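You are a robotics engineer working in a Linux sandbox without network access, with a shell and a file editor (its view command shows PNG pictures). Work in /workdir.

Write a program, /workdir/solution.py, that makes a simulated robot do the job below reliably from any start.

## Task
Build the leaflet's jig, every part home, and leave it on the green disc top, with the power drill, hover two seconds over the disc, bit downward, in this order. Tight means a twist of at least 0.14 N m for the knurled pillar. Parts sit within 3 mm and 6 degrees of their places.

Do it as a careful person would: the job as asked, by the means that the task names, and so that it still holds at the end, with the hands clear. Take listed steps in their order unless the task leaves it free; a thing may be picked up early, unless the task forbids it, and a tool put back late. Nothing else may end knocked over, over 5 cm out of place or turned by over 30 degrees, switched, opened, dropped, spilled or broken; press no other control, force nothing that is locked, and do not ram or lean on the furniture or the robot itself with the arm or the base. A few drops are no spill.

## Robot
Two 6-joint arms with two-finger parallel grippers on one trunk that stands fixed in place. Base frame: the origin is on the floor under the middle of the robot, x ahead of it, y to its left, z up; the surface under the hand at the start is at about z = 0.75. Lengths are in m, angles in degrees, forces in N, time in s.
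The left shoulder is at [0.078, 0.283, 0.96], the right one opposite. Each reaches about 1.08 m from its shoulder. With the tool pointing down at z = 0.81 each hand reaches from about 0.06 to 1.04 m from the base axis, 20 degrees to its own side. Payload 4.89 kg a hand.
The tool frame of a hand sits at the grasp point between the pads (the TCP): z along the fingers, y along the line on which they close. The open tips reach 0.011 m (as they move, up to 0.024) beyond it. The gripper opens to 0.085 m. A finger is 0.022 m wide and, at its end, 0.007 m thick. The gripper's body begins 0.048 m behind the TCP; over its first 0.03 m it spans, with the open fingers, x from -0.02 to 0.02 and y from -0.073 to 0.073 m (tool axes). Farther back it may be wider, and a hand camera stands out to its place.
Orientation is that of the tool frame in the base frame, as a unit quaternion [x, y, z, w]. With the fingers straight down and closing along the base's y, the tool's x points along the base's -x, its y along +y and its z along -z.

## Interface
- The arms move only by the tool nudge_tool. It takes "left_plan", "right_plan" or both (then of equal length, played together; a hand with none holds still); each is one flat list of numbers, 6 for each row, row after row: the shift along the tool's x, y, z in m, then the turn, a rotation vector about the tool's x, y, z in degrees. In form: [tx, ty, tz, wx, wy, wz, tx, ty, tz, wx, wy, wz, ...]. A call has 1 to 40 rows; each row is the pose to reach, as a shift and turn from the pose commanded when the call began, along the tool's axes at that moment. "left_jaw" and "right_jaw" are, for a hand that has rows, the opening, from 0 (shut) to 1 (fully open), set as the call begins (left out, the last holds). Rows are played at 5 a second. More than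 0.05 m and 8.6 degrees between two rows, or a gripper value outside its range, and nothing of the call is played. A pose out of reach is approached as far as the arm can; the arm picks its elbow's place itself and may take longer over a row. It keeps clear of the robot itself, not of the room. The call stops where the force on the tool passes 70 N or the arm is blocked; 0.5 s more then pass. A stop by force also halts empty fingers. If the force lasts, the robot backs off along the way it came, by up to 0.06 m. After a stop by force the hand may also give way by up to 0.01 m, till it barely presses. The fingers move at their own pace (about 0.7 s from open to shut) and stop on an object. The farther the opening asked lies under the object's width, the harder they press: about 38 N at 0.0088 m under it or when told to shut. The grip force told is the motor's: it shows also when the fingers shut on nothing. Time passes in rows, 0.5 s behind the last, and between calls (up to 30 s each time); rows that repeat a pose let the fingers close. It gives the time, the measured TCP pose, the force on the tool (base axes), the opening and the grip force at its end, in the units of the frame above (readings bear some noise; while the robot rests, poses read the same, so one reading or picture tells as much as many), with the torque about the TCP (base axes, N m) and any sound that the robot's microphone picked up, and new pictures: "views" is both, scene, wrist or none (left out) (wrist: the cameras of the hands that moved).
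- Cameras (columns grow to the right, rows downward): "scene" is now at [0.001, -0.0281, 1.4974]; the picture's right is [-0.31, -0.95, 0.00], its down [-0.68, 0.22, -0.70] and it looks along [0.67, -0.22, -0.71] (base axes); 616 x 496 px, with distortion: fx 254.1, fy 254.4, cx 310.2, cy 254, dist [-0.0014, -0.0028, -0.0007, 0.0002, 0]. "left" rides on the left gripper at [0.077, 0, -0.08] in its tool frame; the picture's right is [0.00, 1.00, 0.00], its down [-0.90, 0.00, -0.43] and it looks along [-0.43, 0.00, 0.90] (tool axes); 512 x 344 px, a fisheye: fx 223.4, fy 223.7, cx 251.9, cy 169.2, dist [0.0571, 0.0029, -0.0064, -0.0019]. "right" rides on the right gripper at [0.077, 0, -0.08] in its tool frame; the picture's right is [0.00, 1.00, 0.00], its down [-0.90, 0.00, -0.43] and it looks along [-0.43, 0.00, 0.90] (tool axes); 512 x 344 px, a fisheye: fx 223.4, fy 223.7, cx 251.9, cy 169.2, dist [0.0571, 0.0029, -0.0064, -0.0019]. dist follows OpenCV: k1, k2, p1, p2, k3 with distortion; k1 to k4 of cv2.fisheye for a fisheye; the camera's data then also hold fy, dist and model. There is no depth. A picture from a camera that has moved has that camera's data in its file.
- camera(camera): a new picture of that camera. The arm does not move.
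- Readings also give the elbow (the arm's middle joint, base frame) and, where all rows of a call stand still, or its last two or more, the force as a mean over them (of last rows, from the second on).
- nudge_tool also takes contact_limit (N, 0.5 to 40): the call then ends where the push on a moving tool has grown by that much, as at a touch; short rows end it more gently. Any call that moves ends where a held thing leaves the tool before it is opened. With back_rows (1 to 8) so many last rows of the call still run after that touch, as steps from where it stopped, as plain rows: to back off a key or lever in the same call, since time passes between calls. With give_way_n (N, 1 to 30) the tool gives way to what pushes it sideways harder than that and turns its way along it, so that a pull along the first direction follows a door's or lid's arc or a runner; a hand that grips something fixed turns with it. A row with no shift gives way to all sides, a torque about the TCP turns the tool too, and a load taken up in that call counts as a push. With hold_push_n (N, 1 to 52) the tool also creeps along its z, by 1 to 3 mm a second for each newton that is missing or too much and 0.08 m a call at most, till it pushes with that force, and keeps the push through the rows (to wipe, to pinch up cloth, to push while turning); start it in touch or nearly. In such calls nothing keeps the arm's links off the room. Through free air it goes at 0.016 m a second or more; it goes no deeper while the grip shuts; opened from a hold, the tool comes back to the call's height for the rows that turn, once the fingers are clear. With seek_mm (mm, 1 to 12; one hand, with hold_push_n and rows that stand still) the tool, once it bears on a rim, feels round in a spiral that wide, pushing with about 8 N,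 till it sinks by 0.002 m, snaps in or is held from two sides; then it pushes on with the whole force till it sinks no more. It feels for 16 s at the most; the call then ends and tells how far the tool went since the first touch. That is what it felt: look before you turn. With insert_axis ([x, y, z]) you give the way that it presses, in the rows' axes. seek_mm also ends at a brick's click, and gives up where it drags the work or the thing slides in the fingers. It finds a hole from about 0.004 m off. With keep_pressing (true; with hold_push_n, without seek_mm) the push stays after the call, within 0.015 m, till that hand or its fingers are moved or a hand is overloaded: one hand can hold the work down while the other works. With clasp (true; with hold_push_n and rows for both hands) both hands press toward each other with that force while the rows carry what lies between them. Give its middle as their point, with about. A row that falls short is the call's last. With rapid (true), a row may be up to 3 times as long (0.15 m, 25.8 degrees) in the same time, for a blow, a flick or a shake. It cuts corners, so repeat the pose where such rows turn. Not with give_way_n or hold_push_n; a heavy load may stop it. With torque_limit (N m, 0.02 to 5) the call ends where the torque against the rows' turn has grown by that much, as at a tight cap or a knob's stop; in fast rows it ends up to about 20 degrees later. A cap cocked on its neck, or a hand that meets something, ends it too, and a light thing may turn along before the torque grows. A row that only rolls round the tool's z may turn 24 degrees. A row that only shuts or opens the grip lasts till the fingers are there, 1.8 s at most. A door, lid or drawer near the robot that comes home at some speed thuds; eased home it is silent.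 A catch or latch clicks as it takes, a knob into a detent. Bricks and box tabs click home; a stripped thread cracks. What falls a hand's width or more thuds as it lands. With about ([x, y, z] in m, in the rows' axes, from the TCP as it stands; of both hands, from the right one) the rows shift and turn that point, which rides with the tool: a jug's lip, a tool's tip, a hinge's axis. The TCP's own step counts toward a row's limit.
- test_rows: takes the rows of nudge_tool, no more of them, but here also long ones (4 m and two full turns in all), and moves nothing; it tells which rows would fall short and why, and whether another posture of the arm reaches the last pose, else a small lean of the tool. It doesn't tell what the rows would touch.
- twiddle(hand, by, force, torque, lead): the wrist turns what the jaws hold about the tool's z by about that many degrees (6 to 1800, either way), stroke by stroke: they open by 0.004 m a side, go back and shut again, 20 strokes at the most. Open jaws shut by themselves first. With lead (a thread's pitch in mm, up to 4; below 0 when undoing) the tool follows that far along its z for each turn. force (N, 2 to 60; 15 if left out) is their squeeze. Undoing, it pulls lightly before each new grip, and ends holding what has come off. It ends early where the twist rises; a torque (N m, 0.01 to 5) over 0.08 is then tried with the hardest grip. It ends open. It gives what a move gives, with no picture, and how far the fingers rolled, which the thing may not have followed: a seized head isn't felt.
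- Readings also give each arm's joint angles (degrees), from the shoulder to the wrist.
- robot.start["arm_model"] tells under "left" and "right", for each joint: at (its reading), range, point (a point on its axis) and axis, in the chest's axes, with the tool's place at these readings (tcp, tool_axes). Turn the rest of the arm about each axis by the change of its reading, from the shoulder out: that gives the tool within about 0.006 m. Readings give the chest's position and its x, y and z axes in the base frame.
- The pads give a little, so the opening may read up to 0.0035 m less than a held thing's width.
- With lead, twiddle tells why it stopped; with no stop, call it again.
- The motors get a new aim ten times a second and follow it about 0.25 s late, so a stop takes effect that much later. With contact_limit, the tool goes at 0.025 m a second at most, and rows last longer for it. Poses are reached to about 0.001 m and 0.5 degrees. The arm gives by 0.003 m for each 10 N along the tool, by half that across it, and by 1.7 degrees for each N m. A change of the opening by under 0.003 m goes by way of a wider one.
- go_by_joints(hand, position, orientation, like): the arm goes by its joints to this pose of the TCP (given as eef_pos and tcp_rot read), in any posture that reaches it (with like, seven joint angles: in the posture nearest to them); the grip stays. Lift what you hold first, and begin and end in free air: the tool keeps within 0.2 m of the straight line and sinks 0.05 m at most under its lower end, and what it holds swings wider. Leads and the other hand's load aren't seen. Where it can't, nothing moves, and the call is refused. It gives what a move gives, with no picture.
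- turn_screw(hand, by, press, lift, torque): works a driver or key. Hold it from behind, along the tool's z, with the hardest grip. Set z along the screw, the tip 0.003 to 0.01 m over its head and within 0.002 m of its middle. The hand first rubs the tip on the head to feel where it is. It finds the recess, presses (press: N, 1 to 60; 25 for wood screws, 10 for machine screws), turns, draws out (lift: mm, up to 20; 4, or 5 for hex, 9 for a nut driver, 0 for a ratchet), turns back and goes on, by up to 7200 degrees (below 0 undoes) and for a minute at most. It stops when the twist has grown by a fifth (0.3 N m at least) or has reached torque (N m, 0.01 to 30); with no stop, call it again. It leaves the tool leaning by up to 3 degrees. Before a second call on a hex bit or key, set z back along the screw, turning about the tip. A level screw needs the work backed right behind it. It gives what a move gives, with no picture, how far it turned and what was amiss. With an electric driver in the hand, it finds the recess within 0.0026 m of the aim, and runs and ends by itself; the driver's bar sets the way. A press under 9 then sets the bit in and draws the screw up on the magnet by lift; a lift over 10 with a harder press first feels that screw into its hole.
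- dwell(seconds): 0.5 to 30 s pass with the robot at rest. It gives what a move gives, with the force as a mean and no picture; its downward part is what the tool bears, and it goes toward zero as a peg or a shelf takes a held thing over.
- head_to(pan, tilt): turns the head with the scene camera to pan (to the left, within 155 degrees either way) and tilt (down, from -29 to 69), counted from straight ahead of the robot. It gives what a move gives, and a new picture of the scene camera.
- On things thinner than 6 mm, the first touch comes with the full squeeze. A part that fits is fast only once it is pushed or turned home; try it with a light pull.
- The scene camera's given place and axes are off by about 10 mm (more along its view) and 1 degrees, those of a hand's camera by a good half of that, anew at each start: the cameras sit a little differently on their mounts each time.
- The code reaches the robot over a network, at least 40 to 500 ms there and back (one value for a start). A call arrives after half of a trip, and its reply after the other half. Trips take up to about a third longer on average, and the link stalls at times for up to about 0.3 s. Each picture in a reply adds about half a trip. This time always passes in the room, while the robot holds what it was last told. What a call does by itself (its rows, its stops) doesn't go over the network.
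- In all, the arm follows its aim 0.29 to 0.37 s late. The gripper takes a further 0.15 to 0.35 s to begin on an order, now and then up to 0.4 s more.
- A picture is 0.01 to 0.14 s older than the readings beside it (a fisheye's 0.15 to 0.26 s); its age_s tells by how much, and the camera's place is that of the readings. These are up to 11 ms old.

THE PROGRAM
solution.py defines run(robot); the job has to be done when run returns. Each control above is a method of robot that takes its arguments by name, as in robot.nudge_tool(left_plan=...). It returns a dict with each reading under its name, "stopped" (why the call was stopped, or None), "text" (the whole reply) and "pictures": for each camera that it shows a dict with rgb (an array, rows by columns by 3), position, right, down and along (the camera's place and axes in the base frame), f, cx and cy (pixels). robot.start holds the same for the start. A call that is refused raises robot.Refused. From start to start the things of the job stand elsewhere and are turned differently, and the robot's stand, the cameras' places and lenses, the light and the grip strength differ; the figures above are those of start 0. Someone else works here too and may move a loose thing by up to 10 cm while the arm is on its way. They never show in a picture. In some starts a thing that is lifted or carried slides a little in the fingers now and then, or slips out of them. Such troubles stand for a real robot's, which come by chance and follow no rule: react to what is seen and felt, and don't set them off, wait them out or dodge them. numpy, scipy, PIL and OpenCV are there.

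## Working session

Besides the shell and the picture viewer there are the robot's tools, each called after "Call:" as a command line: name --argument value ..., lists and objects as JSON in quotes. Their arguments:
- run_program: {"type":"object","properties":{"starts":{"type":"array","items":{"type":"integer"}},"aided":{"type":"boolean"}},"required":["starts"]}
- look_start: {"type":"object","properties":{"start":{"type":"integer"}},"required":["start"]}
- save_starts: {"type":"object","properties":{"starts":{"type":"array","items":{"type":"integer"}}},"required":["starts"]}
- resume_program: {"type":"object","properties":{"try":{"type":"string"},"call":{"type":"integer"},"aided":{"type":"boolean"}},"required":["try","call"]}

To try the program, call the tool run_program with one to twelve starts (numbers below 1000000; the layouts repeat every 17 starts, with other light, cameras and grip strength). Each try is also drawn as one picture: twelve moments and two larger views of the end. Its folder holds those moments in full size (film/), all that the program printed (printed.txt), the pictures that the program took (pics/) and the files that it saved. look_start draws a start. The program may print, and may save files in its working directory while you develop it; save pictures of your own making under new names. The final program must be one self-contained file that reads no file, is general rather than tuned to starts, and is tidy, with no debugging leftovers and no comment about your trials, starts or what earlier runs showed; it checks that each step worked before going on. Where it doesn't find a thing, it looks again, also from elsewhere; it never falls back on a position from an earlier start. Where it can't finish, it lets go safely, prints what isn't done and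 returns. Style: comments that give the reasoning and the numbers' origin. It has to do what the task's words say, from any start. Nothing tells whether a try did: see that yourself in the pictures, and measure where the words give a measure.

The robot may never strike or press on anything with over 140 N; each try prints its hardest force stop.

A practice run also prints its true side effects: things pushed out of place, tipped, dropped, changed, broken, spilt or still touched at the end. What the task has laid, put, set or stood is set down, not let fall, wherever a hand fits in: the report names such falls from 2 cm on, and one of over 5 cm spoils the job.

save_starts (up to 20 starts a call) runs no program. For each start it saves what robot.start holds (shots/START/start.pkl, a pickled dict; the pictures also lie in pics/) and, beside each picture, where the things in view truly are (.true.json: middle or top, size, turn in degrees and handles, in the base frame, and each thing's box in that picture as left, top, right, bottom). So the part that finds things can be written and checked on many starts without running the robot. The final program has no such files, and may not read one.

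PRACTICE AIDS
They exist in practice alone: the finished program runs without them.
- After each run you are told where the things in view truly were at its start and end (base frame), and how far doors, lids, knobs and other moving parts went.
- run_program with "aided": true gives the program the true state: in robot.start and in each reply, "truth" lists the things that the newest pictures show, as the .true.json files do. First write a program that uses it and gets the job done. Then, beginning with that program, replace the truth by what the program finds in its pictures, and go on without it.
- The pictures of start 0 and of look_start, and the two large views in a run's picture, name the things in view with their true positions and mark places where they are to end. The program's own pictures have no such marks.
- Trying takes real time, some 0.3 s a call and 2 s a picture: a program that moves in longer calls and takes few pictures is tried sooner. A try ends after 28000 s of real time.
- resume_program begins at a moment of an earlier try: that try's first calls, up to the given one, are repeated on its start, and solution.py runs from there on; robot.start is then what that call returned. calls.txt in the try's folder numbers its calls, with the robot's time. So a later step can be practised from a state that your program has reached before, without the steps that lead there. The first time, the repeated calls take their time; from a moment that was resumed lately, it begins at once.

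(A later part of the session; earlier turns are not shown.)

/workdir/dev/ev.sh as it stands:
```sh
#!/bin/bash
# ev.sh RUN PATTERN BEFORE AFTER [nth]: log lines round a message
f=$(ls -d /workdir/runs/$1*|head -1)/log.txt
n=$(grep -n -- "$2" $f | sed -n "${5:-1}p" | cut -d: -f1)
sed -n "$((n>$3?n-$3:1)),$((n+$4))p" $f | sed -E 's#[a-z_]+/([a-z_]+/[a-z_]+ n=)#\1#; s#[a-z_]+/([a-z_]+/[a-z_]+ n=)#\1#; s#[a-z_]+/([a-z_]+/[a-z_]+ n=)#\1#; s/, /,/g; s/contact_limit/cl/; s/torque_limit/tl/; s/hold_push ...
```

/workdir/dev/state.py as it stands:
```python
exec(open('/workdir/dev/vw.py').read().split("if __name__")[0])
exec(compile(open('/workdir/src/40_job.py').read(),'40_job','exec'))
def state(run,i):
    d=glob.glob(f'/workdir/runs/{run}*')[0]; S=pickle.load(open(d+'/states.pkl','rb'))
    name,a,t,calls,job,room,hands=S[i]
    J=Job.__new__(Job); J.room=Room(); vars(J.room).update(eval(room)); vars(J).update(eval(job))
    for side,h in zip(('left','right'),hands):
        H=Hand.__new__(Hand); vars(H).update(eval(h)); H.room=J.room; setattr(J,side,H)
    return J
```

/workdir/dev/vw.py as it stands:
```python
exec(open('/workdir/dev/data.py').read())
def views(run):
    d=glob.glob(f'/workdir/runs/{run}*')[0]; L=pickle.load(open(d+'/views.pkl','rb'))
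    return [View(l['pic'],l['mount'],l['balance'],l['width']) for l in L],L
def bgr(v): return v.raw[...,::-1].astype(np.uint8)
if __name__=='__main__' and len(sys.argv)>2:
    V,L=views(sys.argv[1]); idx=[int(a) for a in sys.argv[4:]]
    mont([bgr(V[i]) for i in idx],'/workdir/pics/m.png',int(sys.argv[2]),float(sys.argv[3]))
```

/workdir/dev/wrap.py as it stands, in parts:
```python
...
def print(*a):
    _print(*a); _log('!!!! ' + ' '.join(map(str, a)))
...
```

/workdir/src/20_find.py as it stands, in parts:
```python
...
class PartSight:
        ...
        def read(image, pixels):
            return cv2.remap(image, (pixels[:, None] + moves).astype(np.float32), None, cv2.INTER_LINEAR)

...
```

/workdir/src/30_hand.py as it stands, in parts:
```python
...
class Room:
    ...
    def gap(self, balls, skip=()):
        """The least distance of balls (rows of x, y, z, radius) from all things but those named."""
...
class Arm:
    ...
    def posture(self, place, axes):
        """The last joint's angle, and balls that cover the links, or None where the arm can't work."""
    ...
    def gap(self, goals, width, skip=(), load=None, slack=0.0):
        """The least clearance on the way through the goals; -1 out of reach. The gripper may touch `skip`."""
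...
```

View /workdir/start0/pics/000_left.png

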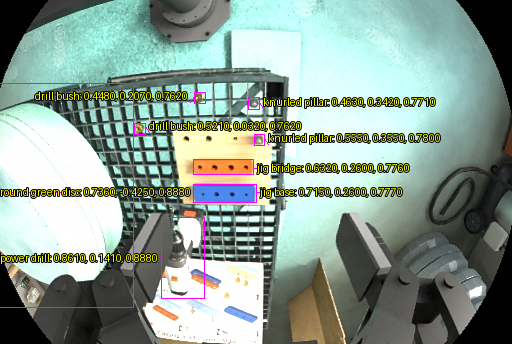

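```bash
cd /workdir; W=200 dev/ev.sh 019_start25 'slipped' 14 12; echo; W=200 dev/ev.sh 019_start5 'slipped' 10 10; echo;  W=200 dev/ev.sh 019_start31 'slipped' 10 10
```

```text
191.9 l travel/go n=6  p=[0.6313,0.1452,0.866] yaw=0.1 lean=0.3 F=[0.1,0.5,-0.1] T=[0.0,0.0,-0.03] w=0.0407 g=0.0 
view 19
194.5 l travel/go n=7  p=[0.5495,0.1503,0.8421] yaw=-44.9 lean=0.0 F=[0.8,0.5,0.0] T=[0.02,0.01,-0.02] w=0.0407 g=0.1 
view 20
fit_part [0.5533,0.1445,0.7685] tilt 0 az 0 [0.4,0.34] 
201.9 l travel/go n=15 0.046 p=[0.5536,0.1445,0.8375] yaw=60.1 lean=0.2 F=[0.1,-0.5,-0.5] T=[-0.03,0.0,0.0] w=0.0461 g=0.0 
view 21
score approach_part 0.33
203.7 l approach_part/go n=3  p=[0.5532,0.1445,0.8172] yaw=60.0 lean=0.2 F=[-0.4,-0.3,-0.3] T=[0.02,0.05,-0.04] w=0.0461 g=0.0 
206.9 l feel/go n=12 {'cl': 6} p=[0.5536,0.1442,0.7865] yaw=60.0 lean=0.2 F=[-0.3,-0.6,-0.1] T=[-0.01,0.0,0.0] w=0.0461 g=0.1 
208.9 l grasp/rest n=3 0.0 p=[0.5537,0.1442,0.7867] yaw=60.0 lean=0.1 F=[-0.0,0.0,-0.0] T=[0.02,0.02,0.01] w=0.0247 g=35.9 
210.5 l take_part/go n=4  p=[0.5535,0.1443,0.836] yaw=60.0 lean=0.1 F=[-0.9,0.1,0.1] T=[0.01,-0.05,0.01] w=0.0001 g=28.7 
211.4 l check/rest n=3  p=[0.5535,0.1443,0.8359] yaw=60.0 lean=0.1 F=[0.4,0.4,-0.5] T=[0.01,-0.01,0.02] w=0.0001 g=28.5 ['heard: thud,thud','row 1: the held thing left the tool
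213.6 l let_go/rest n=3 0.046 p=[0.5535,0.1443,0.8359] yaw=60.0 lean=0.1 F=[0.2,0.1,0.2] T=[0.01,0.0,0.01] w=0.0468 g=0.0 
!!!! fit pillar: the pillar 2 slipped out of the fingers
216.7 l travel/go n=9  p=[0.6739,0.2395,1.0556] yaw=0.1 lean=0.2 F=[0.3,-0.1,0.5] T=[-0.01,-0.02,0.04] w=0.0468 g=0.0 
view 22
TRUE knurled pillar [0.365,0.136,0.039] yaw -60.0 tilt 116
218.9 l travel/go n=5  p=[0.6738,0.079,1.0537] yaw=0.1 lean=0.2 F=[0.0,0.0,0.5] T=[0.0,-0.01,0.0] w=0.0468 g=0.1 
view 23
221.1 l travel/go n=5  p=[0.6734,-0.0599,1.0534] yaw=0.1 lean=0.2 F=[1.2,-0.1,-1.1] T=[0.0,0.01,-0.01] w=0.0468 g=0.1 
view 24
spot_board [0.743,0.1585,0.77] 0.0 
spot_parts [[0.607,0.242],[0.891,0.193],[0.562,0.215],[0.729,0.307]] 
spot_parts [[0.58,-0.074],[0.546,0.098]] 
224.9 l travel/go n=9  p=[0.6835,0.2426,0.8659] yaw=0.1 lean=0.3 F=[-0.8,0.7,-1.0] T=[0.03,0.01,0.01] w=0.0468 g=0.0 
view 25

192.8 l travel/go n=7 0.046 p=[0.5955,0.3137,0.8371] yaw=0.2 lean=0.3 F=[-0.2,0.0,0.2] T=[0.01,-0.02,0.0] w=0.0455 g=0.1 
view 21
score approach_part 0.30
194.3 l approach_part/go n=3  p=[0.595,0.3135,0.8163] yaw=0.1 lean=0.3 F=[0.0,-0.5,-0.2] T=[0.0,0.01,0.01] w=0.0455 g=0.1 
197.2 l feel/go n=11 {'cl': 6} p=[0.5952,0.3135,0.7871] yaw=0.1 lean=0.3 F=[0.0,-0.2,0.0] T=[0.01,0.02,0.0] w=0.0455 g=0.1 
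199.2 l grasp/rest n=3 0.0 p=[0.5952,0.3135,0.7873] yaw=0.1 lean=0.3 F=[-0.1,0.1,0.4] T=[0.0,-0.03,-0.01] w=0.0248 g=33.8 
200.7 l take_part/go n=4  p=[0.5945,0.3135,0.8378] yaw=0.1 lean=0.3 F=[0.1,-0.2,0.1] T=[-0.01,0.02,0.0] w=0.0248 g=33.6 
204.5 l travel/go n=12  p=[0.9077,0.2557,0.8712] yaw=0.1 lean=0.3 F=[0.0,-0.4,-0.7] T=[-0.02,0.0,0.02] w=0.0 g=26.0 
205.3 l check/rest n=3  p=[0.9077,0.2559,0.8714] yaw=0.1 lean=0.3 F=[-0.4,-0.2,-0.1] T=[-0.02,-0.01,0.01] w=0.0 g=26.1 ['row 1: the held thing left the tool
207.4 l let_go/rest n=3 0.045 p=[0.9077,0.2559,0.8714] yaw=0.1 lean=0.3 F=[-0.1,-0.0,-0.1] T=[0.0,-0.01,-0.01] w=0.0455 g=0.0 
!!!! fit pillar: the pillar 2 slipped out of the fingers
210.2 l travel/go n=7  p=[0.7241,0.2897,1.055] yaw=0.1 lean=0.3 F=[0.0,0.7,0.6] T=[0.0,-0.02,-0.01] w=0.0455 g=0.1 
view 22
TRUE knurled pillar [1.043,0.244,0.763] yaw 64.0 tilt 116
212.2 l travel/go n=5  p=[0.7241,0.1297,1.0533] yaw=0.1 lean=0.3 F=[0.2,0.2,0.3] T=[0.0,-0.04,-0.01] w=0.0455 g=0.0 
view 23
214.1 l travel/go n=5  p=[0.7233,-0.0099,1.0537] yaw=0.1 lean=0.3 F=[0.3,-0.3,-0.6] T=[0.0,0.02,0.02] w=0.0455 g=0.1 
view 24
spot_board [0.7895,0.2105,0.77] 0.0 
spot_parts [[0.736,0.354],[0.655,0.296],[0.939,0.243],[0.612,0.267]] 
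spot_parts [[0.708,0.038],[0.636,0.179]] 

74.0 l feel/go n=12 {'cl': 6} p=[0.6568,0.2958,0.7959] yaw=-30.1 lean=0.2 F=[-0.8,-0.8,0.8] T=[-0.01,0.04,0.0] w=0.0466 g=0.1 
76.0 l grasp/rest n=3 0.0 p=[0.6568,0.2956,0.7961] yaw=-30.1 lean=0.2 F=[-0.2,-0.7,0.3] T=[0.01,0.0,0.01] w=0.0248 g=25.8 
77.7 l take_part/go n=4  p=[0.6557,0.2971,0.8466] yaw=-30.1 lean=0.2 F=[0.2,0.0,-0.7] T=[-0.01,0.01,0.01] w=0.0248 g=25.9 
79.8 l travel/go n=6  p=[0.863,0.2597,0.8697] yaw=-0.0 lean=0.3 F=[-0.6,-1.2,0.2] T=[-0.01,0.0,-0.01] w=0.0248 g=25.8 
view 14
TRUE knurled pillar [0.862,0.26,0.854] yaw 31.0 tilt 0
match_plate [0.8163,0.2616,0.784] -90.1 [0.96,0.41,0.42,0.96]
82.2 l travel/go n=5  p=[0.8169,0.3235,0.8706] yaw=29.8 lean=0.3 F=[-0.3,0.3,-0.4] T=[0.01,-0.03,-0.04] w=0.0001 g=20.8 
83.0 l check/rest n=3  p=[0.8169,0.3235,0.8706] yaw=29.7 lean=0.2 F=[0.0,-0.2,-0.5] T=[0.01,0.01,-0.03] w=0.0001 g=20.9 ['row 1: the held thing left the tool
85.2 l let_go/rest n=3 0.047 p=[0.8169,0.3234,0.8706] yaw=29.7 lean=0.2 F=[-0.3,-0.2,0.0] T=[0.03,0.0,0.0] w=0.0467 g=0.1 
!!!! fit pillar: the pillar 1 slipped out of the fingers
88.1 l travel/go n=7  p=[0.675,0.3435,1.0525] yaw=0.2 lean=0.2 F=[-0.5,1.0,0.3] T=[0.0,0.0,0.04] w=0.0467 g=0.1 
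view 15
TRUE knurled pillar [0.821,0.314,0.805] yaw 59.0 tilt 0
90.2 l travel/go n=5  p=[0.6766,0.1813,1.0537] yaw=0.2 lean=0.3 F=[0.7,0.7,-0.4] T=[-0.05,-0.01,0.0] w=0.0464 g=0.0 
view 16
TRUE knurled pillar [0.655,0.355,0.78] yaw 0.0 tilt 0
92.3 l travel/go n=5  p=[0.6754,0.0401,1.0553] yaw=0.2 lean=0.3 F=[0.1,0.3,-0.7] T=[0.03,0.0,0.0] w=0.0464 g=0.0 
view 17
spot_board [0.7419,0.2621,0.77] 0.0 
spot_parts [[0.657,0.358],[0.846,0.313],[0.893,0.118],[0.606,0.344]] 
```

```bash
cd /workdir; for d in runs/01[5-9]*; do echo "$d: $(grep -c . $d/printed.txt) $(grep -E 'slipped|shifted' $d/printed.txt | tr '\n' ';')"; done; cat dev/layouts.py | head -30
```

```text
runs/015_start2: 0 
runs/016_start10: 2 
runs/016_start11: 1 the bush 2 slipped out of the fingers;
runs/016_start8: 1 the pillar 2 slipped out of the fingers;
runs/016_start9: 1 
runs/017_start0: 13 fit pillar: the pillar 1 slipped out of the fingers;fit pillar: the pillar 1 slipped out of the fingers;fit pillar: the pillar 1 slipped out of the fingers;drawing back: the bush 1 slipped out of the fingers;
runs/017_start1: 9 
runs/017_start4: 7 
runs/017_start5: 7 
runs/018_start0: 3 fit bridge: the bridge shifted in the fingers;drawing back: the bridge slipped out of the fingers;
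runs/018_start1: 0 
runs/018_start4: 3 
runs/018_start5: 17 fit pillar: the base slipped out of the fingers;fit pillar: the pillar 2 shifted in the fingers;jig to disc: the base shifted in the fingers;
runs/019_start24: 2 jig to disc: the base slipped out of the fingers;
runs/019_start25: 13 fit pillar: the pillar 2 slipped out of the fingers;
runs/019_start31: 7 fit pillar: the pillar 1 slipped out of the fingers;fit pillar: the pillar 1 slipped out of the fingers;
runs/019_start36: 7 
runs/019_start38: 7 
runs/019_start5: 13 fit pillar: the pillar 2 slipped out of the fingers;
import json,glob,numpy as np
def layout(i):
    T={}
    for f in sorted(glob.glob(f'/workdir/shots/{i}/pics/*.true.json')):
        for t in json.load(open(f))['things']:
            T.setdefault(t['name'],{})[tuple(t.get('centre',t.get('top')))]=t
    return {k:list(v.values()) for k,v in T.items()}
if __name__=='__main__':
  for i in range(17):
    T=layout(i); g=lambda n:T.get(n,[{'centre':[0,0],'yaw':0}])[0]
    print(i,'base',g('jig base')['centre'][:2],'drill',g('power drill')['centre'][:2],g('power drill')['yaw'],'disc',g('round green disc')['centre'][:2],'P',[t['centre'][:2] for t in T.get('knurled pillar',[])],'B',[t['centre'][:2] for t in T.get('drill bush',[])])
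```

```bash
cd /workdir; W=200 dev/ev.sh 019_start24 'slipped' 12 26; echo; W=200 dev/ev.sh 019_start24 'fit_bush (1' 0 34; grep -h HOVER runs/01[89]*/log.txt
```

```text
view 38
match_plate [0.7615,0.2038,0.811] -95.9 [0.59,0.37,0.33,0.58]
401.4 r travel/go n=4 0.076 p=[0.76,0.1965,0.8444] yaw=84.1 lean=10.3 F=[-0.4,0.4,0.2] T=[0.0,0.03,0.01] w=0.0766 g=0.0 
view 39
match_plate [0.7606,0.2052,0.811] -95.8 [0.23,0.21,0.06]
403.3 r take_plate/go n=3  p=[0.7597,0.1993,0.8238] yaw=84.1 lean=10.3 F=[-0.1,0.1,0.5] T=[0.0,0.0,-0.01] w=0.076 g=0.0 
406.5 r feel/go n=12 {'cl': 6} p=[0.7617,0.2044,0.7939] yaw=84.1 lean=10.3 F=[-0.5,0.1,0.5] T=[0.0,0.0,0.0] w=0.076 g=0.0 
408.6 r grasp/rest n=3 0.044 p=[0.7615,0.2044,0.794] yaw=84.2 lean=10.2 F=[-0.7,0.1,0.3] T=[-0.16,-0.09,-0.07] w=0.054 g=23.5 
410.0 r take_plate/go n=3  p=[0.7619,0.2053,0.8181] yaw=84.1 lean=10.2 F=[-0.5,0.2,-7.9] T=[0.0,0.02,0.05] w=0.054 g=23.2 
412.4 r travel/go n=26  p=[0.7622,0.1496,0.9022] yaw=51.8 lean=10.0 F=[0.3,0.2,-1.7] T=[-0.01,0.09,0.01] w=0.044 g=0.0 ['row 8: the held thing left the tool
413.8 r check/rest n=3  p=[0.7614,0.1509,0.903] yaw=52.6 lean=10.2 F=[-0.0,0.0,-0.0] T=[-0.06,0.01,-0.01] w=0.044 g=0.0 
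415.7 r let_go/rest n=3 0.076 p=[0.7614,0.151,0.903] yaw=52.6 lean=10.2 F=[0.0,-0.1,-0.0] T=[-0.02,-0.01,0.0] w=0.0761 g=0.1 
!!!! jig to disc: the base slipped out of the fingers
417.8 r travel/go n=6  p=[0.7631,0.1751,0.9081] yaw=84.9 lean=15.5 F=[0.1,-0.4,-0.2] T=[-0.02,-0.01,0.02] w=0.0761 g=0.1 
view 40
TRUE jig base [0.764,0.196,0.777] yaw -103.0 tilt 0
TRUE jig bridge [0.763,0.196,0.804] yaw -103.0 tilt 0
TRUE knurled pillar [0.75,0.136,0.794] yaw 100.0 tilt 0
TRUE drill bush [0.768,0.218,0.81] yaw 170.0 tilt 0
TRUE knurled pillar [0.778,0.257,0.794] yaw 28.0 tilt 0
TRUE drill bush [0.758,0.175,0.81] yaw 100.0 tilt 0
TRUE jig board [0.691,0.21,0.76] yaw -90.0 tilt 0
match_plate None [0.18,0.03,0.09]
420.4 r travel/go n=7  p=[0.6967,0.1375,1.0276] yaw=-235.1 lean=0.2 F=[-0.6,0.0,0.5] T=[0.01,0.0,-0.01] w=0.0761 g=0.0 
view 41
match_plate [0.7664,0.1919,0.811] -103.0 [0.36,0.23,0.62,0.62]
424.2 r travel/go n=12  p=[0.7813,0.2106,0.9091] yaw=45.8 lean=15.4 F=[0.2,0.2,-0.4] T=[-0.01,0.01,0.02] w=0.0761 g=0.1 
view 42
match_plate [0.7613,0.1945,0.811] -102.9 [0.12,0.06,0.07,0.59]
426.6 r travel/go n=6 0.076 p=[0.7589,0.1861,0.842] yaw=77.8 lean=10.4 F=[-0.6,-0.1,0.1] T=[-0.01,0.03,-0.02] w=0.0761 g=0.0 
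view 43
match_plate [0.7626,0.1938,0.811] -102.9 [0.21,0.2,0.11]
428.3 r take_plate/go n=2  p=[0.76,0.189,0.822] yaw=77.8 lean=10.4 F=[0.0,-0.6,0.6] T=[0.0,0.0,-0.04] w=0.0761 g=0.1 
431.3 r feel/go n=11 {'cl': 6} p=[0.7617,0.1953,0.7929] yaw=77.8 lean=10.4 F=[-0.6,-0.2,-0.7] T=[-0.03,0.02,0.01] w=0.0761 g=0.0 
433.4 r grasp/rest n=3 0.044 p=[0.7624,0.1948,0.7937] yaw=77.6 lean=10.4 F=[2.0,-0.6,0.8] T=[0.1,-0.1,-0.08] w=0.054 g=21.2 
434.8 r take_plate/go n=3  p=[0.7606,0.194,0.8191] yaw=77.8 lean=10.4 F=[0.1,0.3,-7.9] T=[-0.02,0.0,-0.01] w=0.054 g=21.4 
441.3 r travel/go n=27  p=[0.7678,-0.5129,1.0416] yaw=0.4 lean=10.3 F=[-0.8,0.2,-6.7] T=[0.0,0.02,0.04] w=0.054 g=21.1 
442.5 r set_down/go n=2  p=[0.7659,-0.512,1.0326] yaw=0.4 lean=10.3 F=[-0.1,0.1,-7.8] T=[0.02,-0.05,-0.01] w=0.054 g=20.5 
444.6 r feel/go n=10 {'cl': 6} p=[0.7654,-0.5114,1.0212] yaw=0.4 lean=10.4 F=[-1.1,0.5,-4.7] T=[-0.08,0.02,-0.04] w=0.054 g=21.6 ["row 7: touch

==== fit_bush (1,) t=305.7
309.4 l travel/go n=14  p=[0.7149,0.0407,0.8639] yaw=0.1 lean=0.4 F=[0.2,0.0,-0.2] T=[-0.02,0.01,0.05] w=0.0567 g=0.2 
view 26
TRUE jig base [0.761,0.208,0.777] yaw -96.0 tilt 0
TRUE jig bridge [0.761,0.208,0.804] yaw -96.0 tilt 0
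TRUE knurled pillar [0.768,0.269,0.794] yaw 35.0 tilt 0
312.0 l travel/go n=7  p=[0.6332,0.0466,0.8426] yaw=-44.8 lean=0.1 F=[0.3,0.1,-0.2] T=[0.01,0.02,-0.01] w=0.0567 g=0.1 
view 27
fit_part [0.64,0.039,0.768] tilt 0 az 0 [0.68,0.55] 
317.7 l travel/go n=3 0.046 p=[0.6403,0.0395,0.8367] yaw=-60.0 lean=0.0 F=[0.1,0.8,-0.1] T=[0.04,0.0,0.01] w=0.0463 g=0.0 
view 28
score approach_part 0.61
319.2 l approach_part/go n=2  p=[0.6403,0.0392,0.8168] yaw=-60.0 lean=0.1 F=[0.0,0.7,-1.2] T=[0.0,-0.01,0.01] w=0.0463 g=0.1 
322.3 l feel/go n=11 {'cl': 6} p=[0.6391,0.0385,0.7872] yaw=-60.0 lean=0.0 F=[-0.1,-0.8,-0.6] T=[0.03,0.0,-0.02] w=0.0463 g=0.2 
324.3 l grasp/rest n=3 0.0 p=[0.6392,0.0386,0.7874] yaw=-60.0 lean=0.0 F=[0.1,0.2,0.3] T=[0.01,-0.03,0.04] w=0.0242 g=25.2 
326.0 l take_part/go n=4  p=[0.6396,0.0394,0.8382] yaw=-60.0 lean=0.0 F=[0.7,-0.5,-0.6] T=[0.0,0.02,0.04] w=0.0242 g=25.3 
328.1 l travel/go n=6  p=[0.7546,0.1589,0.8967] yaw=-95.8 lean=0.3 F=[0.0,-0.6,-0.5] T=[-0.01,0.01,-0.02] w=0.0242 g=24.4 
view 29
TRUE drill bush [0.754,0.159,0.871] yaw 178.0 tilt 0
match_plate [0.7598,0.2071,0.811] -96.4 [0.64,0.32,0.33,0.65]
329.9 l travel/go n=3  p=[0.7626,0.2274,0.8983] yaw=-96.3 lean=0.4 F=[0.0,0.2,0.5] T=[0.01,0.01,0.0] w=0.0242 g=25.1 
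view 30
TRUE drill bush [0.762,0.227,0.873] yaw 177.0 tilt 0
match_plate [0.7595,0.207,0.811] -96.5 [0.44,0.16,0.3]
331.9 l enter/go n=4  p=[0.7632,0.2294,0.8566] yaw=-96.3 lean=0.4 F=[0.3,0.6,0.4] T=[-0.01,-0.02,-0.02] w=0.0242 g=25.4 
333.8 l feel/go n=12 {'cl': 4} p=[0.7625,0.2298,0.8475] yaw=-96.3 lean=0.3 F=[0.4,-0.2,-0.4] T=[-0.01,-0.01,0.01] w=0.0242 g=25.0 ["row 6: touch
336.6 l enter/rest n=4 {'push': 8,'seek_mm': 4} p=[0.7632,0.2299,0.8355] yaw=-96.3 lean=0.3 F=[0.1,0.1,3.7] T=[-0.02,-0.04,-0.01] w=0.0242 g=24.4 ['the left tool went since the first touch: [0.0006,0.
338.4 l fit_bush/rest n=5 {'push': 14} p=[0.7635,0.2297,0.834] yaw=-96.3 lean=0.3 F=[-2.5,0.8,10.4] T=[0.03,0.05,-0.02] w=0.0242 g=24.7 
340.9 l let_go/rest n=3 0.036 p=[0.7634,0.2297,0.834] yaw=-96.3 lean=0.3 F=[0.2,-0.0,0.1] T=[0.01,0.01,-0.02] w=0.0358 g=0.0 
342.5 l fit_bush/go n=4  p=[0.7634,0.2298,0.8723] yaw=-96.3 lean=0.3 F=[0.4,-0.2,-0.2] T=[0.01,-0.01,0.03] w=0.0358 g=0.1 
346.2 l travel/go n=14  p=[0.7654,0.2077,0.9056] yaw=0.0 lean=24.8 F=[0.2,0.6,0.5] T=[0.03,-0.01,0.0] w=0.0358 g=0.0 
view 31
TRUE jig bridge [0.761,0.207,0.804] yaw -96.0 tilt 0
TRUE drill bush [0.763,0.229,0.81] yaw 177.0 tilt 0
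TRUE drill bush [0.494,0.125,0.762] yaw -157.0 tilt 0
        HOVER power drill [0.786, -0.37, 1.27] yaw -116.0 tilt 97
        HOVER drill trigger [0.781, -0.381, 1.239] yaw None tilt None
        HOVER drill direction switch [0.779, -0.397, 1.263] yaw None tilt None
        HOVER drill battery [0.83, -0.269, 1.238] yaw -116.0 tilt 97
        HOVER drill speed switch [0.748, -0.456, 1.265] yaw None tilt None
        HOVER drill torque collar [0.758, -0.433, 1.191] yaw None tilt None
        HOVER drill chuck [0.755, -0.438, 1.153] yaw None tilt None
        HOVER power drill [0.786, -0.37, 1.27] yaw -116.0 tilt 97
        HOVER drill trigger [0.781, -0.381, 1.239] yaw None tilt None
        HOVER drill battery [0.83, -0.269, 1.238] yaw -116.0 tilt 97
        HOVER drill speed switch [0.748, -0.456, 1.265] yaw None tilt None
        HOVER drill torque collar [0.758, -0.434, 1.191] yaw None tilt None
        HOVER drill chuck [0.755, -0.438, 1.153] yaw None tilt None
```

```bash
cd /workdir; cat > dev/q1.py <<'E'
exec(open('/workdir/dev/state.py').read())
for run in ('019_start25','019_start5'):
    J=state(run,-1); h=J.left
    print(h.place, h.posture(*h.now)[0], h.posture(*h.now)[1] is None, h.gap([h.now],h.width))
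    for d in (0.001,0.002,0.004):
        print(d, h.gap([(h.place-[d,0,0],h.axes)],h.width))
E
OMP_NUM_THREADS=1 python3 dev/q1.py; W=200 dev/ev.sh 018_start5 'pillar 2 shifted' 8 8;  W=200 dev/ev.sh 018_start0 'bridge shifted' 8 8
```

```text
[0.9307 0.3157 1.0472] -42.75138095520095 True -1.0
0.001 -1.0
0.002 -1.0
0.004 -1.0
[0.9154 0.1927 1.0218] 38.99699024047894 True -1.0
0.001 -1.0
0.002 -1.0
0.004 -1.0
view 25
TRUE knurled pillar [0.913,0.257,0.856] yaw 152.0 tilt 1
match_plate [0.8636,0.2546,0.784] -95.5 [0.84,0.42,0.39,0.84]
227.6 l travel/go n=5  p=[0.8584,0.1943,0.8709] yaw=30.6 lean=0.2 F=[-0.1,-0.3,-0.8] T=[-0.01,-0.01,-0.01] w=0.0248 g=33.8 
view 26
TRUE knurled pillar [0.859,0.195,0.855] yaw -178.0 tilt 1
match_plate [0.8637,0.2548,0.784] -95.7 [0.36,0.14,0.09,0.37]
229.4 l enter/go n=4  p=[0.859,0.1933,0.8324] yaw=30.6 lean=0.2 F=[0.2,-0.8,3.9] T=[-0.04,0.03,0.01] w=0.0121 g=33.5 
!!!! fit pillar: the pillar 2 shifted in the fingers
233.7 l put_back/go n=18  p=[0.7128,0.2913,0.9395] yaw=0.7 lean=0.0 F=[-1.0,-0.3,-0.6] T=[-0.01,0.01,-0.01] w=0.0119 g=33.8 
236.5 l put_back/go n=10  p=[0.5961,0.3136,0.8036] yaw=0.7 lean=0.0 F=[0.1,0.4,-0.4] T=[-0.02,0.01,0.02] w=0.0119 g=34.1 
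237.6 l set_down/go n=2  p=[0.5959,0.3136,0.8036] yaw=0.7 lean=0.2 F=[1.6,-1.1,5.4] T=[-0.02,-0.03,0.01] w=0.0119 g=34.0 
238.6 l feel/go n=11 {'cl': 3} p=[0.596,0.3136,0.8036] yaw=0.7 lean=0.0 F=[0.4,-0.3,0.8] T=[0.01,-0.01,0.01] w=0.0119 g=34.0 ["row 2: touch
240.5 l let_go/rest n=3 0.045 p=[0.596,0.3136,0.8037] yaw=0.7 lean=0.0 F=[0.2,0.1,0.1] T=[0.0,0.03,-0.01] w=0.046 g=0.0 
242.1 l withdraw/go n=4  p=[0.5955,0.3134,0.8435] yaw=0.7 lean=0.0 F=[-0.3,-0.4,0.2] T=[0.0,0.03,-0.01] w=0.046 g=0.1 
245.1 l travel/go n=7  p=[0.7236,0.2908,1.0546] yaw=-0.2 lean=0.0 F=[-0.9,0.3,-0.6] T=[-0.02,-0.01,0.0] w=0.046 g=0.1 
view 27
313.2 l travel/go n=3 0.062 p=[0.5662,0.2568,0.8437] yaw=-90.6 lean=0.2 F=[-0.1,-0.6,-0.1] T=[0.02,-0.01,-0.02] w=0.0623 g=0.1 
view 29
match_plate [0.5659,0.2567,0.782] -90.6 [0.79,0.33,0.34,0.79]
314.8 l take_plate/go n=2  p=[0.5653,0.257,0.8243] yaw=-90.6 lean=0.2 F=[-0.2,-0.1,0.5] T=[-0.03,-0.06,0.0] w=0.0623 g=0.1 
318.0 l feel/go n=12 {'cl': 6} p=[0.5663,0.257,0.7935] yaw=-90.6 lean=0.2 F=[0.2,-0.3,0.1] T=[0.02,-0.02,0.02] w=0.0623 g=0.1 
319.9 l grasp/rest n=3 0.0 p=[0.5663,0.2569,0.7936] yaw=-90.6 lean=0.3 F=[-0.3,0.1,0.3] T=[-0.05,0.01,0.0] w=0.0398 g=37.7 
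321.3 l take_plate/go n=3  p=[0.5662,0.2558,0.8189] yaw=-90.6 lean=0.3 F=[-0.5,-0.6,-2.0] T=[-0.03,-0.01,0.01] w=0.0398 g=37.7 
322.7 l fit_bridge/go n=2  p=[0.5663,0.2555,0.859] yaw=-90.6 lean=0.5 F=[-0.1,-0.7,0.3] T=[0.04,-0.04,0.01] w=0.0299 g=0.0 
!!!! fit bridge: the bridge shifted in the fingers
323.5 l put_back/go n=5  p=[0.5664,0.2555,0.8588] yaw=-90.6 lean=0.6 F=[-0.1,-0.4,0.4] T=[-0.01,-0.02,-0.01] w=0.0 g=29.9 ['row 1: the held thing left the tool
325.7 l let_go/rest n=3 0.062 p=[0.5664,0.2555,0.8588] yaw=-90.6 lean=0.6 F=[-0.1,-0.2,0.2] T=[0.03,-0.04,0.01] w=0.0632 g=0.0 
!!!! drawing back: the bridge slipped out of the fingers
327.1 l travel/go n=3  p=[0.5671,0.2077,0.8699] yaw=-90.6 lean=0.3 F=[0.4,0.6,0.3] T=[-0.04,-0.04,-0.03] w=0.0632 g=0.0 
view 30
TRUE jig bridge [0.565,0.255,0.776] yaw -91.0 tilt 0
match_plate [0.5646,0.2549,0.782] -90.7 [0.86,0.36,0.36,0.86]
328.9 l travel/go n=3 0.062 p=[0.5658,0.2552,0.8437] yaw=-90.6 lean=0.1 F=[1.0,-0.4,0.5] T=[0.03,-0.02,-0.01] w=0.0625 g=0.0 
```

```bash
cd /workdir; W=220 dev/ev.sh 019_start24 'HOVER' 26 0 | cut -c1-220; W=220 dev/ev.sh 019_start24 'HOVER' -13 45 | tail -32; ls runs/019_start24/film
```

```text
500.3 r carry_drill/go n=5  p=[0.6936,0.1154,1.044] yaw=-265.9 lean=30.9 F=[-0.4,0.1,0.5] T=[-0.04,0.01,0.04] w=0.0854 g=0.0 
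504.6 r travel/go n=17  p=[0.4189,-0.5188,1.2012] yaw=0.0 lean=0.2 F=[0.0,-0.1,-0.4] T=[0.03,0.0,-0.02] w=0.0854 g=0.0 
spot_drill None 
spot_drill None 
509.6 l travel/go n=20  p=[0.5996,0.1671,1.1157] yaw=56.6 lean=15.6 F=[0.9,-0.6,0.2] T=[0.04,0.0,-0.03] w=0.0367 g=0.1 
511.9 l travel/go n=7  p=[0.6541,0.0654,1.0915] yaw=72.6 lean=19.9 F=[-0.4,0.0,0.5] T=[0.01,-0.02,0.01] w=0.0367 g=0.1 
view 49
TRUE power drill [0.688,0.17,0.908] yaw -84.0 tilt 180
TRUE drill battery [0.69,0.152,0.796] yaw -84.0 tilt 180
spot_drill None 
spot_drill None 
514.0 l travel/go n=5  p=[0.5932,0.0799,1.1119] yaw=44.4 lean=20.0 F=[0.6,-0.4,-0.2] T=[0.0,-0.01,0.03] w=0.0367 g=0.1 
view 50
spot_drill None 
spot_drill [0.6865,0.1704,0.77] -83.7 
517.6 l travel/go n=12  p=[0.4183,0.5196,1.1982] yaw=-0.0 lean=0.2 F=[-0.1,-0.4,1.0] T=[0.0,-0.02,0.04] w=0.0367 g=0.0 
522.6 r travel/go n=19 0.085 p=[0.6126,0.1648,0.8975] yaw=6.3 lean=68.0 F=[0.2,-0.2,-0.8] T=[0.0,0.01,0.01] w=0.0854 g=0.1 
view 51
shows_mark True 
524.3 r take_drill/go n=3  p=[0.6497,0.1707,0.8848] yaw=6.4 lean=68.0 F=[-0.6,0.3,0.8] T=[-0.03,-0.01,-0.02] w=0.0854 g=0.0 
528.1 r feel/go n=15 {'cl': 6} p=[0.6861,0.1743,0.8699] yaw=6.4 lean=68.0 F=[-0.2,0.0,-1.1] T=[0.01,0.01,-0.01] w=0.0854 g=0.0 
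530.4 r grasp/rest n=3 0.0 p=[0.6857,0.1751,0.8698] yaw=6.5 lean=68.0 F=[-0.8,2.1,0.2] T=[0.23,-0.07,-0.06] w=0.0486 g=24.3 
532.6 r take_drill/go n=7  p=[0.6861,0.1735,0.8992] yaw=6.7 lean=67.9 F=[-0.4,0.1,-17.8] T=[0.51,0.11,0.01] w=0.0477 g=22.3 
534.0 r take_drill/rest n=3  p=[0.6861,0.1735,0.8991] yaw=6.7 lean=67.9 F=[-0.2,0.0,-16.8] T=[0.47,0.09,-0.02] w=0.0477 g=22.2 
540.8 r hover_drill/go n=29  p=[0.7987,-0.3358,1.3497] yaw=-0.3 lean=90.0 F=[-0.1,0.9,-16.9] T=[0.34,-0.09,-0.03] w=0.0458 g=21.7 
543.5 r hover_drill/go n=7  p=[0.7977,-0.3356,1.2701] yaw=-206.9 lean=90.1 F=[-0.7,-0.5,-17.2] T=[0.33,-0.09,0.01] w=0.0458 g=22.0 
HOVER power drill [0.786,-0.37,1.27] yaw -116.0 tilt 97
00_0s.png
01_26s.png
02_56s.png
03_88s.png
04_115s.png
05_149s.png
06_200s.png
07_253s.png
08_318s.png
09_424s.png
10_528s.png
11_628s.pngdev/ev.sh: line 5: n>-13?n--13:1: `:' expected for conditional expression (error token is "13:1")
```

```bash
cd /workdir; cat runs/019_start31/printed.txt; W=180 dev/ev.sh 019_start31 'no room' 3 32; W=180 dev/ev.sh 019_start31 'does not stand' 40 2
```

```text
fit pillar: the pillar 1 slipped out of the fingers
fit pillar: the wrist has no room to turn the pillar
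fit pillar: the wrist has no room to turn the pillar
fit pillar: the wrist has no room to turn the pillar
fit pillar: the pillar 1 slipped out of the fingers
fit pillar: the pillar 1 does not stand
Not done: fit pillar, fit pillar, fit bridge, fit bush, fit bush, jig to disc, hover drill
view 21
TRUE knurled pillar [0.864,0.261,0.856] yaw 0.0 tilt 0
match_plate [0.8162,0.2613,0.784] -90.0 [0.83,0.42,0.38,0.83]
!!!! fit pillar: the wrist has no room to turn the pillar
120.3 l put_back/go n=12  p=[0.6562,0.357,0.8119] yaw=-0.1 lean=0.3 F=[-0.3,-0.1,-0.7] T=[0.01,-0.03,0.02] w=0.025 g=25.8 
121.5 l set_down/go n=2  p=[0.6554,0.3574,0.8098] yaw=-0.1 lean=0.3 F=[0.0,-0.2,-1.2] T=[-0.02,0.0,0.0] w=0.025 g=25.8 
123.0 l feel/go n=10 {'cl': 3} p=[0.6553,0.356,0.8058] yaw=-0.1 lean=0.3 F=[-0.6,-0.7,-0.9] T=[0.01,0.03,0.0] w=0.025 g=25.9 ["row 4: touch
124.9 l let_go/rest n=3 0.047 p=[0.6552,0.3559,0.8061] yaw=-0.1 lean=0.3 F=[0.0,-0.2,-0.2] T=[0.0,0.02,0.01] w=0.0467 g=0.1 
126.5 l withdraw/go n=4  p=[0.6546,0.3555,0.8468] yaw=-0.1 lean=0.3 F=[-0.3,-0.4,0.4] T=[0.0,-0.02,0.02] w=0.0467 g=0.1 
133.8 l travel/go n=13  p=[0.8155,0.2146,0.8712] yaw=-89.9 lean=0.3 F=[-0.7,0.7,0.7] T=[0.01,0.0,-0.02] w=0.0467 g=0.1 
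view 22
TRUE knurled pillar [0.655,0.356,0.78] yaw -10.0 tilt 0
TRUE knurled pillar [0.821,0.314,0.805] yaw 59.0 tilt 0
match_plate [0.8162,0.2615,0.784] -90.1 [0.75,0.42,0.34,0.38]
135.6 l travel/go n=3 0.076 p=[0.8152,0.2616,0.84] yaw=-89.8 lean=0.3 F=[-0.3,-0.4,-0.6] T=[-0.01,-0.04,-0.03] w=0.0769 g=0.2 
view 23
match_plate [0.8164,0.2612,0.784] -90.1 [0.82,0.41,0.39,0.82]
137.2 l take_plate/go n=2  p=[0.8156,0.2626,0.8207] yaw=-89.8 lean=0.3 F=[-0.1,0.4,-0.4] T=[0.0,0.0,0.01] w=0.0769 g=0.1 
140.3 l feel/go n=11 {'cl': 6} p=[0.8177,0.2612,0.7914] yaw=-89.8 lean=0.3 F=[0.6,0.1,0.8] T=[0.01,0.01,-0.03] w=0.0769 g=0.0 
142.3 l grasp/rest n=3 0.044 p=[0.8175,0.2611,0.7917] yaw=-89.8 lean=0.5 F=[-0.6,-0.4,0.7] T=[0.0,0.13,0.01] w=0.054 g=23.4 
143.7 l take_plate/go n=3  p=[0.8158,0.2616,0.8164] yaw=-89.8 lean=0.3 F=[0.4,0.2,-3.3] T=[-0.04,0.02,0.0] w=0.054 g=23.2 
145.0 l travel/go n=2  p=[0.8052,0.2768,0.8166] yaw=-89.8 lean=0.3 F=[0.0,0.1,-4.0] T=[-0.04,0.04,-0.01] w=0.054 g=22.9 
146.2 l set_down/go n=2  p=[0.8042,0.2773,0.8069] yaw=-89.8 lean=0.3 F=[0.5,0.2,-4.5] T=[-0.05,-0.02,-0.01] w=0.054 g=23.1 
148.4 l feel/go n=11 {'cl': 3} p=[0.8057,0.2771,0.7918] yaw=-89.8 lean=0.3 F=[-1.3,-0.4,-2.6] T=[-0.18,0.08,-0.05] w=0.054 g=22.9 ["row 8: touch
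150.2 l let_go/rest n=3 0.077 p=[0.8057,0.2771,0.7919] yaw=-89.8 lean=0.3 F=[-0.0,0.1,-0.3] T=[-0.02,0.02,-0.01] w=0.0776 g=0.2 
151.9 l move_base/go n=4  p=[0.8067,0.2781,0.842] yaw=-89.8 lean=0.3 F=[-0.1,-0.2,-0.9] T=[0.01,0.04,0.03] w=0.0776 g=0.1 
155.4 l travel/go n=13  p=[0.6735,0.3441,1.0548] yaw=0.1 lean=0.1 F=[0.0,0.2,0.4] T=[-0.01,-0.02,0.01] w=0.0776 g=0.1 
view 24
TRUE jig base [0.805,0.276,0.777] yaw -90.0 tilt 0
TRUE knurled pillar [0.811,0.33,0.805] yaw 59.0 tilt 0
157.5 l travel/go n=5  p=[0.6752,0.1839,1.0523] yaw=0.0 lean=0.1 F=[-0.8,0.1,-0.8] T=[-0.02,0.01,0.0] w=0.0776 g=0.1 
view 25
159.8 l travel/go n=5  p=[0.6728,0.0423,1.0545] yaw=0.0 lean=0.1 F=[0.3,0.7,0.9] T=[-0.01,0.01,0.02] w=0.0776 g=0.1 
view 26
spot_board [0.7419,0.2611,0.77] 0.0 
spot_parts [[0.657,0.358],[0.831,0.337],[0.606,0.345],[0.765,0.052]] 
score approach_part 0.20
413.7 l approach_part/go n=3  p=[0.6448,0.275,0.8339] yaw=-251.6 lean=14.2 F=[0.0,-0.1,0.0] T=[0.0,-0.02,-0.05] w=0.038 g=0.1 
416.9 l feel/go n=12 {'cl': 6} p=[0.647,0.269,0.8067] yaw=-251.6 lean=14.1 F=[-0.5,0.0,1.4] T=[0.04,-0.02,0.03] w=0.038 g=0.1 ["row 12: touch
419.0 l grasp/rest n=3 0.0 p=[0.6474,0.2693,0.8072] yaw=-251.6 lean=14.2 F=[-0.0,0.1,2.0] T=[-0.02,-0.01,-0.02] w=0.0244 g=26.1 
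420.8 l stand_up/go n=5  p=[0.6488,0.2639,0.8502] yaw=-251.6 lean=0.2 F=[0.1,-0.5,-0.5] T=[0.0,0.0,-0.01] w=0.0244 g=25.7 
422.2 l travel/go n=3  p=[0.6577,0.2605,0.8505] yaw=-240.0 lean=0.1 F=[0.0,0.7,-0.3] T=[-0.01,0.0,-0.02] w=0.0244 g=26.0 
423.7 l stand_up/go n=3  p=[0.6597,0.257,0.8416] yaw=-240.0 lean=14.1 F=[-0.3,-0.3,-0.9] T=[-0.01,0.01,0.0] w=0.0244 g=26.1 
425.1 l set_down/go n=3  p=[0.6594,0.2563,0.8197] yaw=-240.0 lean=14.0 F=[-0.1,-0.8,-0.2] T=[0.0,0.01,-0.02] w=0.0244 g=25.5 
426.5 l feel/go n=10 {'cl': 3} p=[0.6603,0.2559,0.8168] yaw=-240.0 lean=14.1 F=[-1.0,-0.1,1.0] T=[0.01,0.01,0.02] w=0.0244 g=25.6 ["row 3: touch
428.3 l let_go/rest n=3 0.038 p=[0.6603,0.2559,0.8168] yaw=-240.0 lean=14.0 F=[-0.1,-0.0,0.2] T=[0.01,0.03,0.01] w=0.0375 g=0.1 
429.9 l stand_up/go n=4  p=[0.6659,0.2472,0.8652] yaw=-240.0 lean=14.0 F=[0.6,0.3,-0.9] T=[0.02,0.02,0.04] w=0.0375 g=0.2 
436.1 l travel/go n=20  p=[0.7356,0.2593,0.9199] yaw=-0.1 lean=0.3 F=[-0.2,0.5,-0.3] T=[0.01,-0.02,0.01] w=0.0375 g=0.0 
437.3 l travel/go n=2  p=[0.7366,0.259,0.8862] yaw=-0.1 lean=0.2 F=[-0.5,0.4,-0.2] T=[0.02,-0.01,-0.01] w=0.0375 g=0.1 
view 59
TRUE knurled pillar [0.643,0.258,0.782] yaw 17.0 tilt 90
439.8 l travel/go n=7  p=[0.6523,0.2663,0.8655] yaw=-45.0 lean=0.2 F=[-0.1,0.3,-0.6] T=[0.05,0.01,0.03] w=0.0375 g=0.0 
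view 60
fit_part [0.6457,0.2561,0.7842] tilt 93 az 109 [0.31,0.3] 
448.8 l travel/go n=20 0.038 p=[0.6326,0.2993,0.8368] yaw=-267.5 lean=40.4 F=[-1.1,0.2,0.2] T=[-0.01,-0.04,-0.01] w=0.0375 g=0.1 
450.4 l travel/go n=4 0.038 p=[0.6296,0.3044,0.8332] yaw=-251.3 lean=46.4 F=[-0.2,0.4,0.1] T=[-0.02,0.02,0.02] w=0.0375 g=0.1 
view 61
score approach_part 0.28
452.2 l approach_part/go n=3  p=[0.6345,0.2895,0.8188] yaw=-251.3 lean=46.4 F=[-0.9,0.0,-0.4] T=[0.01,0.05,0.0] w=0.0375 g=0.1 
455.2 l feel/go n=11 {'cl': 6} p=[0.6403,0.2703,0.7986] yaw=-251.2 lean=46.5 F=[-0.2,1.8,3.2] T=[-0.01,-0.11,0.02] w=0.0379 g=0.2 
457.0 l grasp/rest n=3 0.0 p=[0.6402,0.2703,0.7977] yaw=-251.2 lean=46.4 F=[-0.1,0.3,0.9] T=[-0.02,0.01,-0.06] w=0.0243 g=26.1 
459.7 l stand_up/go n=9  p=[0.6464,0.256,0.8492] yaw=-251.0 lean=0.2 F=[-0.1,0.3,-1.2] T=[0.01,0.0,-0.02] w=0.0243 g=25.8 
462.7 l travel/go n=11  p=[0.6567,0.2611,0.8496] yaw=30.0 lean=0.3 F=[-0.4,0.8,-0.7] T=[0.02,0.03,-0.02] w=0.0243 g=25.9 
464.9 l stand_up/go n=7  p=[0.6442,0.2542,0.8426] yaw=29.8 lean=46.3 F=[0.8,0.5,-0.4] T=[0.01,0.0,0.02] w=0.0243 g=25.8 
466.4 l set_down/go n=3  p=[0.6431,0.2544,0.8188] yaw=29.8 lean=46.3 F=[0.1,-0.4,-0.9] T=[-0.02,0.01,0.03] w=0.0243 g=25.6 
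468.6 l feel/go n=11 {'cl': 3} p=[0.644,0.2534,0.8039] yaw=29.9 lean=46.4 F=[0.6,1.0,1.4] T=[-0.02,-0.02,0.0] w=0.0243 g=26.0 ["row 8: touch
470.4 l let_go/rest n=3 0.038 p=[0.644,0.2534,0.8039] yaw=29.8 lean=46.3 F=[-0.0,-0.0,0.0] T=[0.02,-0.02,-0.02] w=0.0374 g=0.0 
472.1 l stand_up/go n=4  p=[0.6113,0.2362,0.8387] yaw=29.9 lean=46.4 F=[1.0,-0.6,0.3] T=[0.01,0.01,0.02] w=0.0374 g=0.1 
474.6 l travel/go n=8  p=[0.7356,0.261,0.8811] yaw=0.2 lean=0.3 F=[-0.6,0.0,0.4] T=[0.01,0.01,0.02] w=0.0374 g=0.1 
view 62
TRUE jig bridge [0.688,0.213,0.776] yaw -91.0 tilt 0
TRUE knurled pillar [0.556,0.246,0.766] yaw -80.0 tilt 51
TRUE knurled pillar [0.811,0.313,0.805] yaw 59.0 tilt 0
477.1 l travel/go n=7  p=[0.6515,0.2663,0.8572] yaw=-44.9 lean=0.3 F=[0.5,-0.6,-0.1] T=[0.02,0.07,0.0] w=0.0374 g=0.1 
view 63
fit_part [0.6356,0.2396,0.7862] tilt 90 az 178 [0.01,0.0] 
!!!! fit pillar: the pillar 1 does not stand
==== return_drill () t=477.1
==== clear_hands () t=477.1
```

```bash
cd /workdir; W=170 dev/ev.sh 019_start31 'slipped' 3 200 2 | grep -E 'TRUE knurled|fit_part|grasp/rest|let_go|!!!!|score|spot_parts|touch' | head -60
```

```text
319.9 l let_go/rest n=3 0.046 p=[0.8525,0.3193,0.8704] yaw=0.0 lean=0.1 F=[0.1,0.1,-0.0] T=[0.01,0.0,0.03] w=0.046 g=0.2 
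!!!! fit pillar: the pillar 1 slipped out of the fingers
TRUE knurled pillar [0.889,0.317,0.763] yaw -89.0 tilt 116
334.4 l grasp/rest n=3 0.044 p=[0.8064,0.3201,0.7925] yaw=-89.9 lean=0.2 F=[-1.5,0.1,0.3] T=[-0.03,-0.03,0.0] w=0.0539 g=22.4 
341.2 l feel/go n=11 {'cl': 3} p=[0.8045,0.2604,0.7925] yaw=-89.8 lean=0.0 F=[0.2,0.8,-2.1] T=[0.2,-0.05,0.06] w=0.0539 g=23.6 ["row 8: touch
343.0 l let_go/rest n=3 0.076 p=[0.8045,0.2604,0.7925] yaw=-90.0 lean=0.0 F=[-0.1,-0.1,-0.7] T=[0.04,-0.01,0.01] w=0.0769 g=0.1 
TRUE knurled pillar [0.811,0.313,0.805] yaw 59.0 tilt 0
spot_parts [[0.884,0.319],[0.833,0.319],[0.606,0.345],[0.506,-0.02]] 
spot_parts [[0.573,0.268],[0.582,0.13]] 
fit_part [0.8924,0.3183,0.7642] tilt 116 az 171 [0.44,0.41] 
score approach_part 0.46
379.0 l grasp/rest n=3 0.0 p=[0.8884,0.3187,0.7839] yaw=-189.0 lean=12.4 F=[-0.1,0.0,0.1] T=[0.0,-0.02,-0.03] w=0.025 g=25.4 
388.3 l feel/go n=11 {'cl': 3} p=[0.659,0.2575,0.8118] yaw=-240.0 lean=12.7 F=[-1.5,-0.8,1.0] T=[-0.02,0.02,0.0] w=0.025 g=25.2 ["row 5: touch
390.3 l let_go/rest n=3 0.037 p=[0.659,0.2575,0.8118] yaw=-240.0 lean=12.7 F=[-0.2,-0.2,-0.1] T=[0.0,0.01,0.0] w=0.038 g=0.0 
TRUE knurled pillar [0.647,0.266,0.783] yaw -130.0 tilt 116
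fit_part [0.6494,0.264,0.7841] tilt 118 az 109 [0.24,0.39] 
score approach_part 0.20
416.9 l feel/go n=12 {'cl': 6} p=[0.647,0.269,0.8067] yaw=-251.6 lean=14.1 F=[-0.5,0.0,1.4] T=[0.04,-0.02,0.03] w=0.038 g=0.1 ["row 12: touch
419.0 l grasp/rest n=3 0.0 p=[0.6474,0.2693,0.8072] yaw=-251.6 lean=14.2 F=[-0.0,0.1,2.0] T=[-0.02,-0.01,-0.02] w=0.0244 g=26.1 
426.5 l feel/go n=10 {'cl': 3} p=[0.6603,0.2559,0.8168] yaw=-240.0 lean=14.1 F=[-1.0,-0.1,1.0] T=[0.01,0.01,0.02] w=0.0244 g=25.6 ["row 3: touch
428.3 l let_go/rest n=3 0.038 p=[0.6603,0.2559,0.8168] yaw=-240.0 lean=14.0 F=[-0.1,-0.0,0.2] T=[0.01,0.03,0.01] w=0.0375 g=0.1 
TRUE knurled pillar [0.643,0.258,0.782] yaw 17.0 tilt 90
fit_part [0.6457,0.2561,0.7842] tilt 93 az 109 [0.31,0.3] 
score approach_part 0.28
457.0 l grasp/rest n=3 0.0 p=[0.6402,0.2703,0.7977] yaw=-251.2 lean=46.4 F=[-0.1,0.3,0.9] T=[-0.02,0.01,-0.06] w=0.0243 g=26.1 
468.6 l feel/go n=11 {'cl': 3} p=[0.644,0.2534,0.8039] yaw=29.9 lean=46.4 F=[0.6,1.0,1.4] T=[-0.02,-0.02,0.0] w=0.0243 g=26.0 ["row 8: touch
470.4 l let_go/rest n=3 0.038 p=[0.644,0.2534,0.8039] yaw=29.8 lean=46.3 F=[-0.0,-0.0,0.0] T=[0.02,-0.02,-0.02] w=0.0374 g=0.0 
TRUE knurled pillar [0.556,0.246,0.766] yaw -80.0 tilt 51
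TRUE knurled pillar [0.811,0.313,0.805] yaw 59.0 tilt 0
fit_part [0.6356,0.2396,0.7862] tilt 90 az 178 [0.01,0.0] 
!!!! fit pillar: the pillar 1 does not stand
!!!! Not done: fit pillar,fit pillar,fit bridge,fit bush,fit bush,jig to disc,hover drill
```

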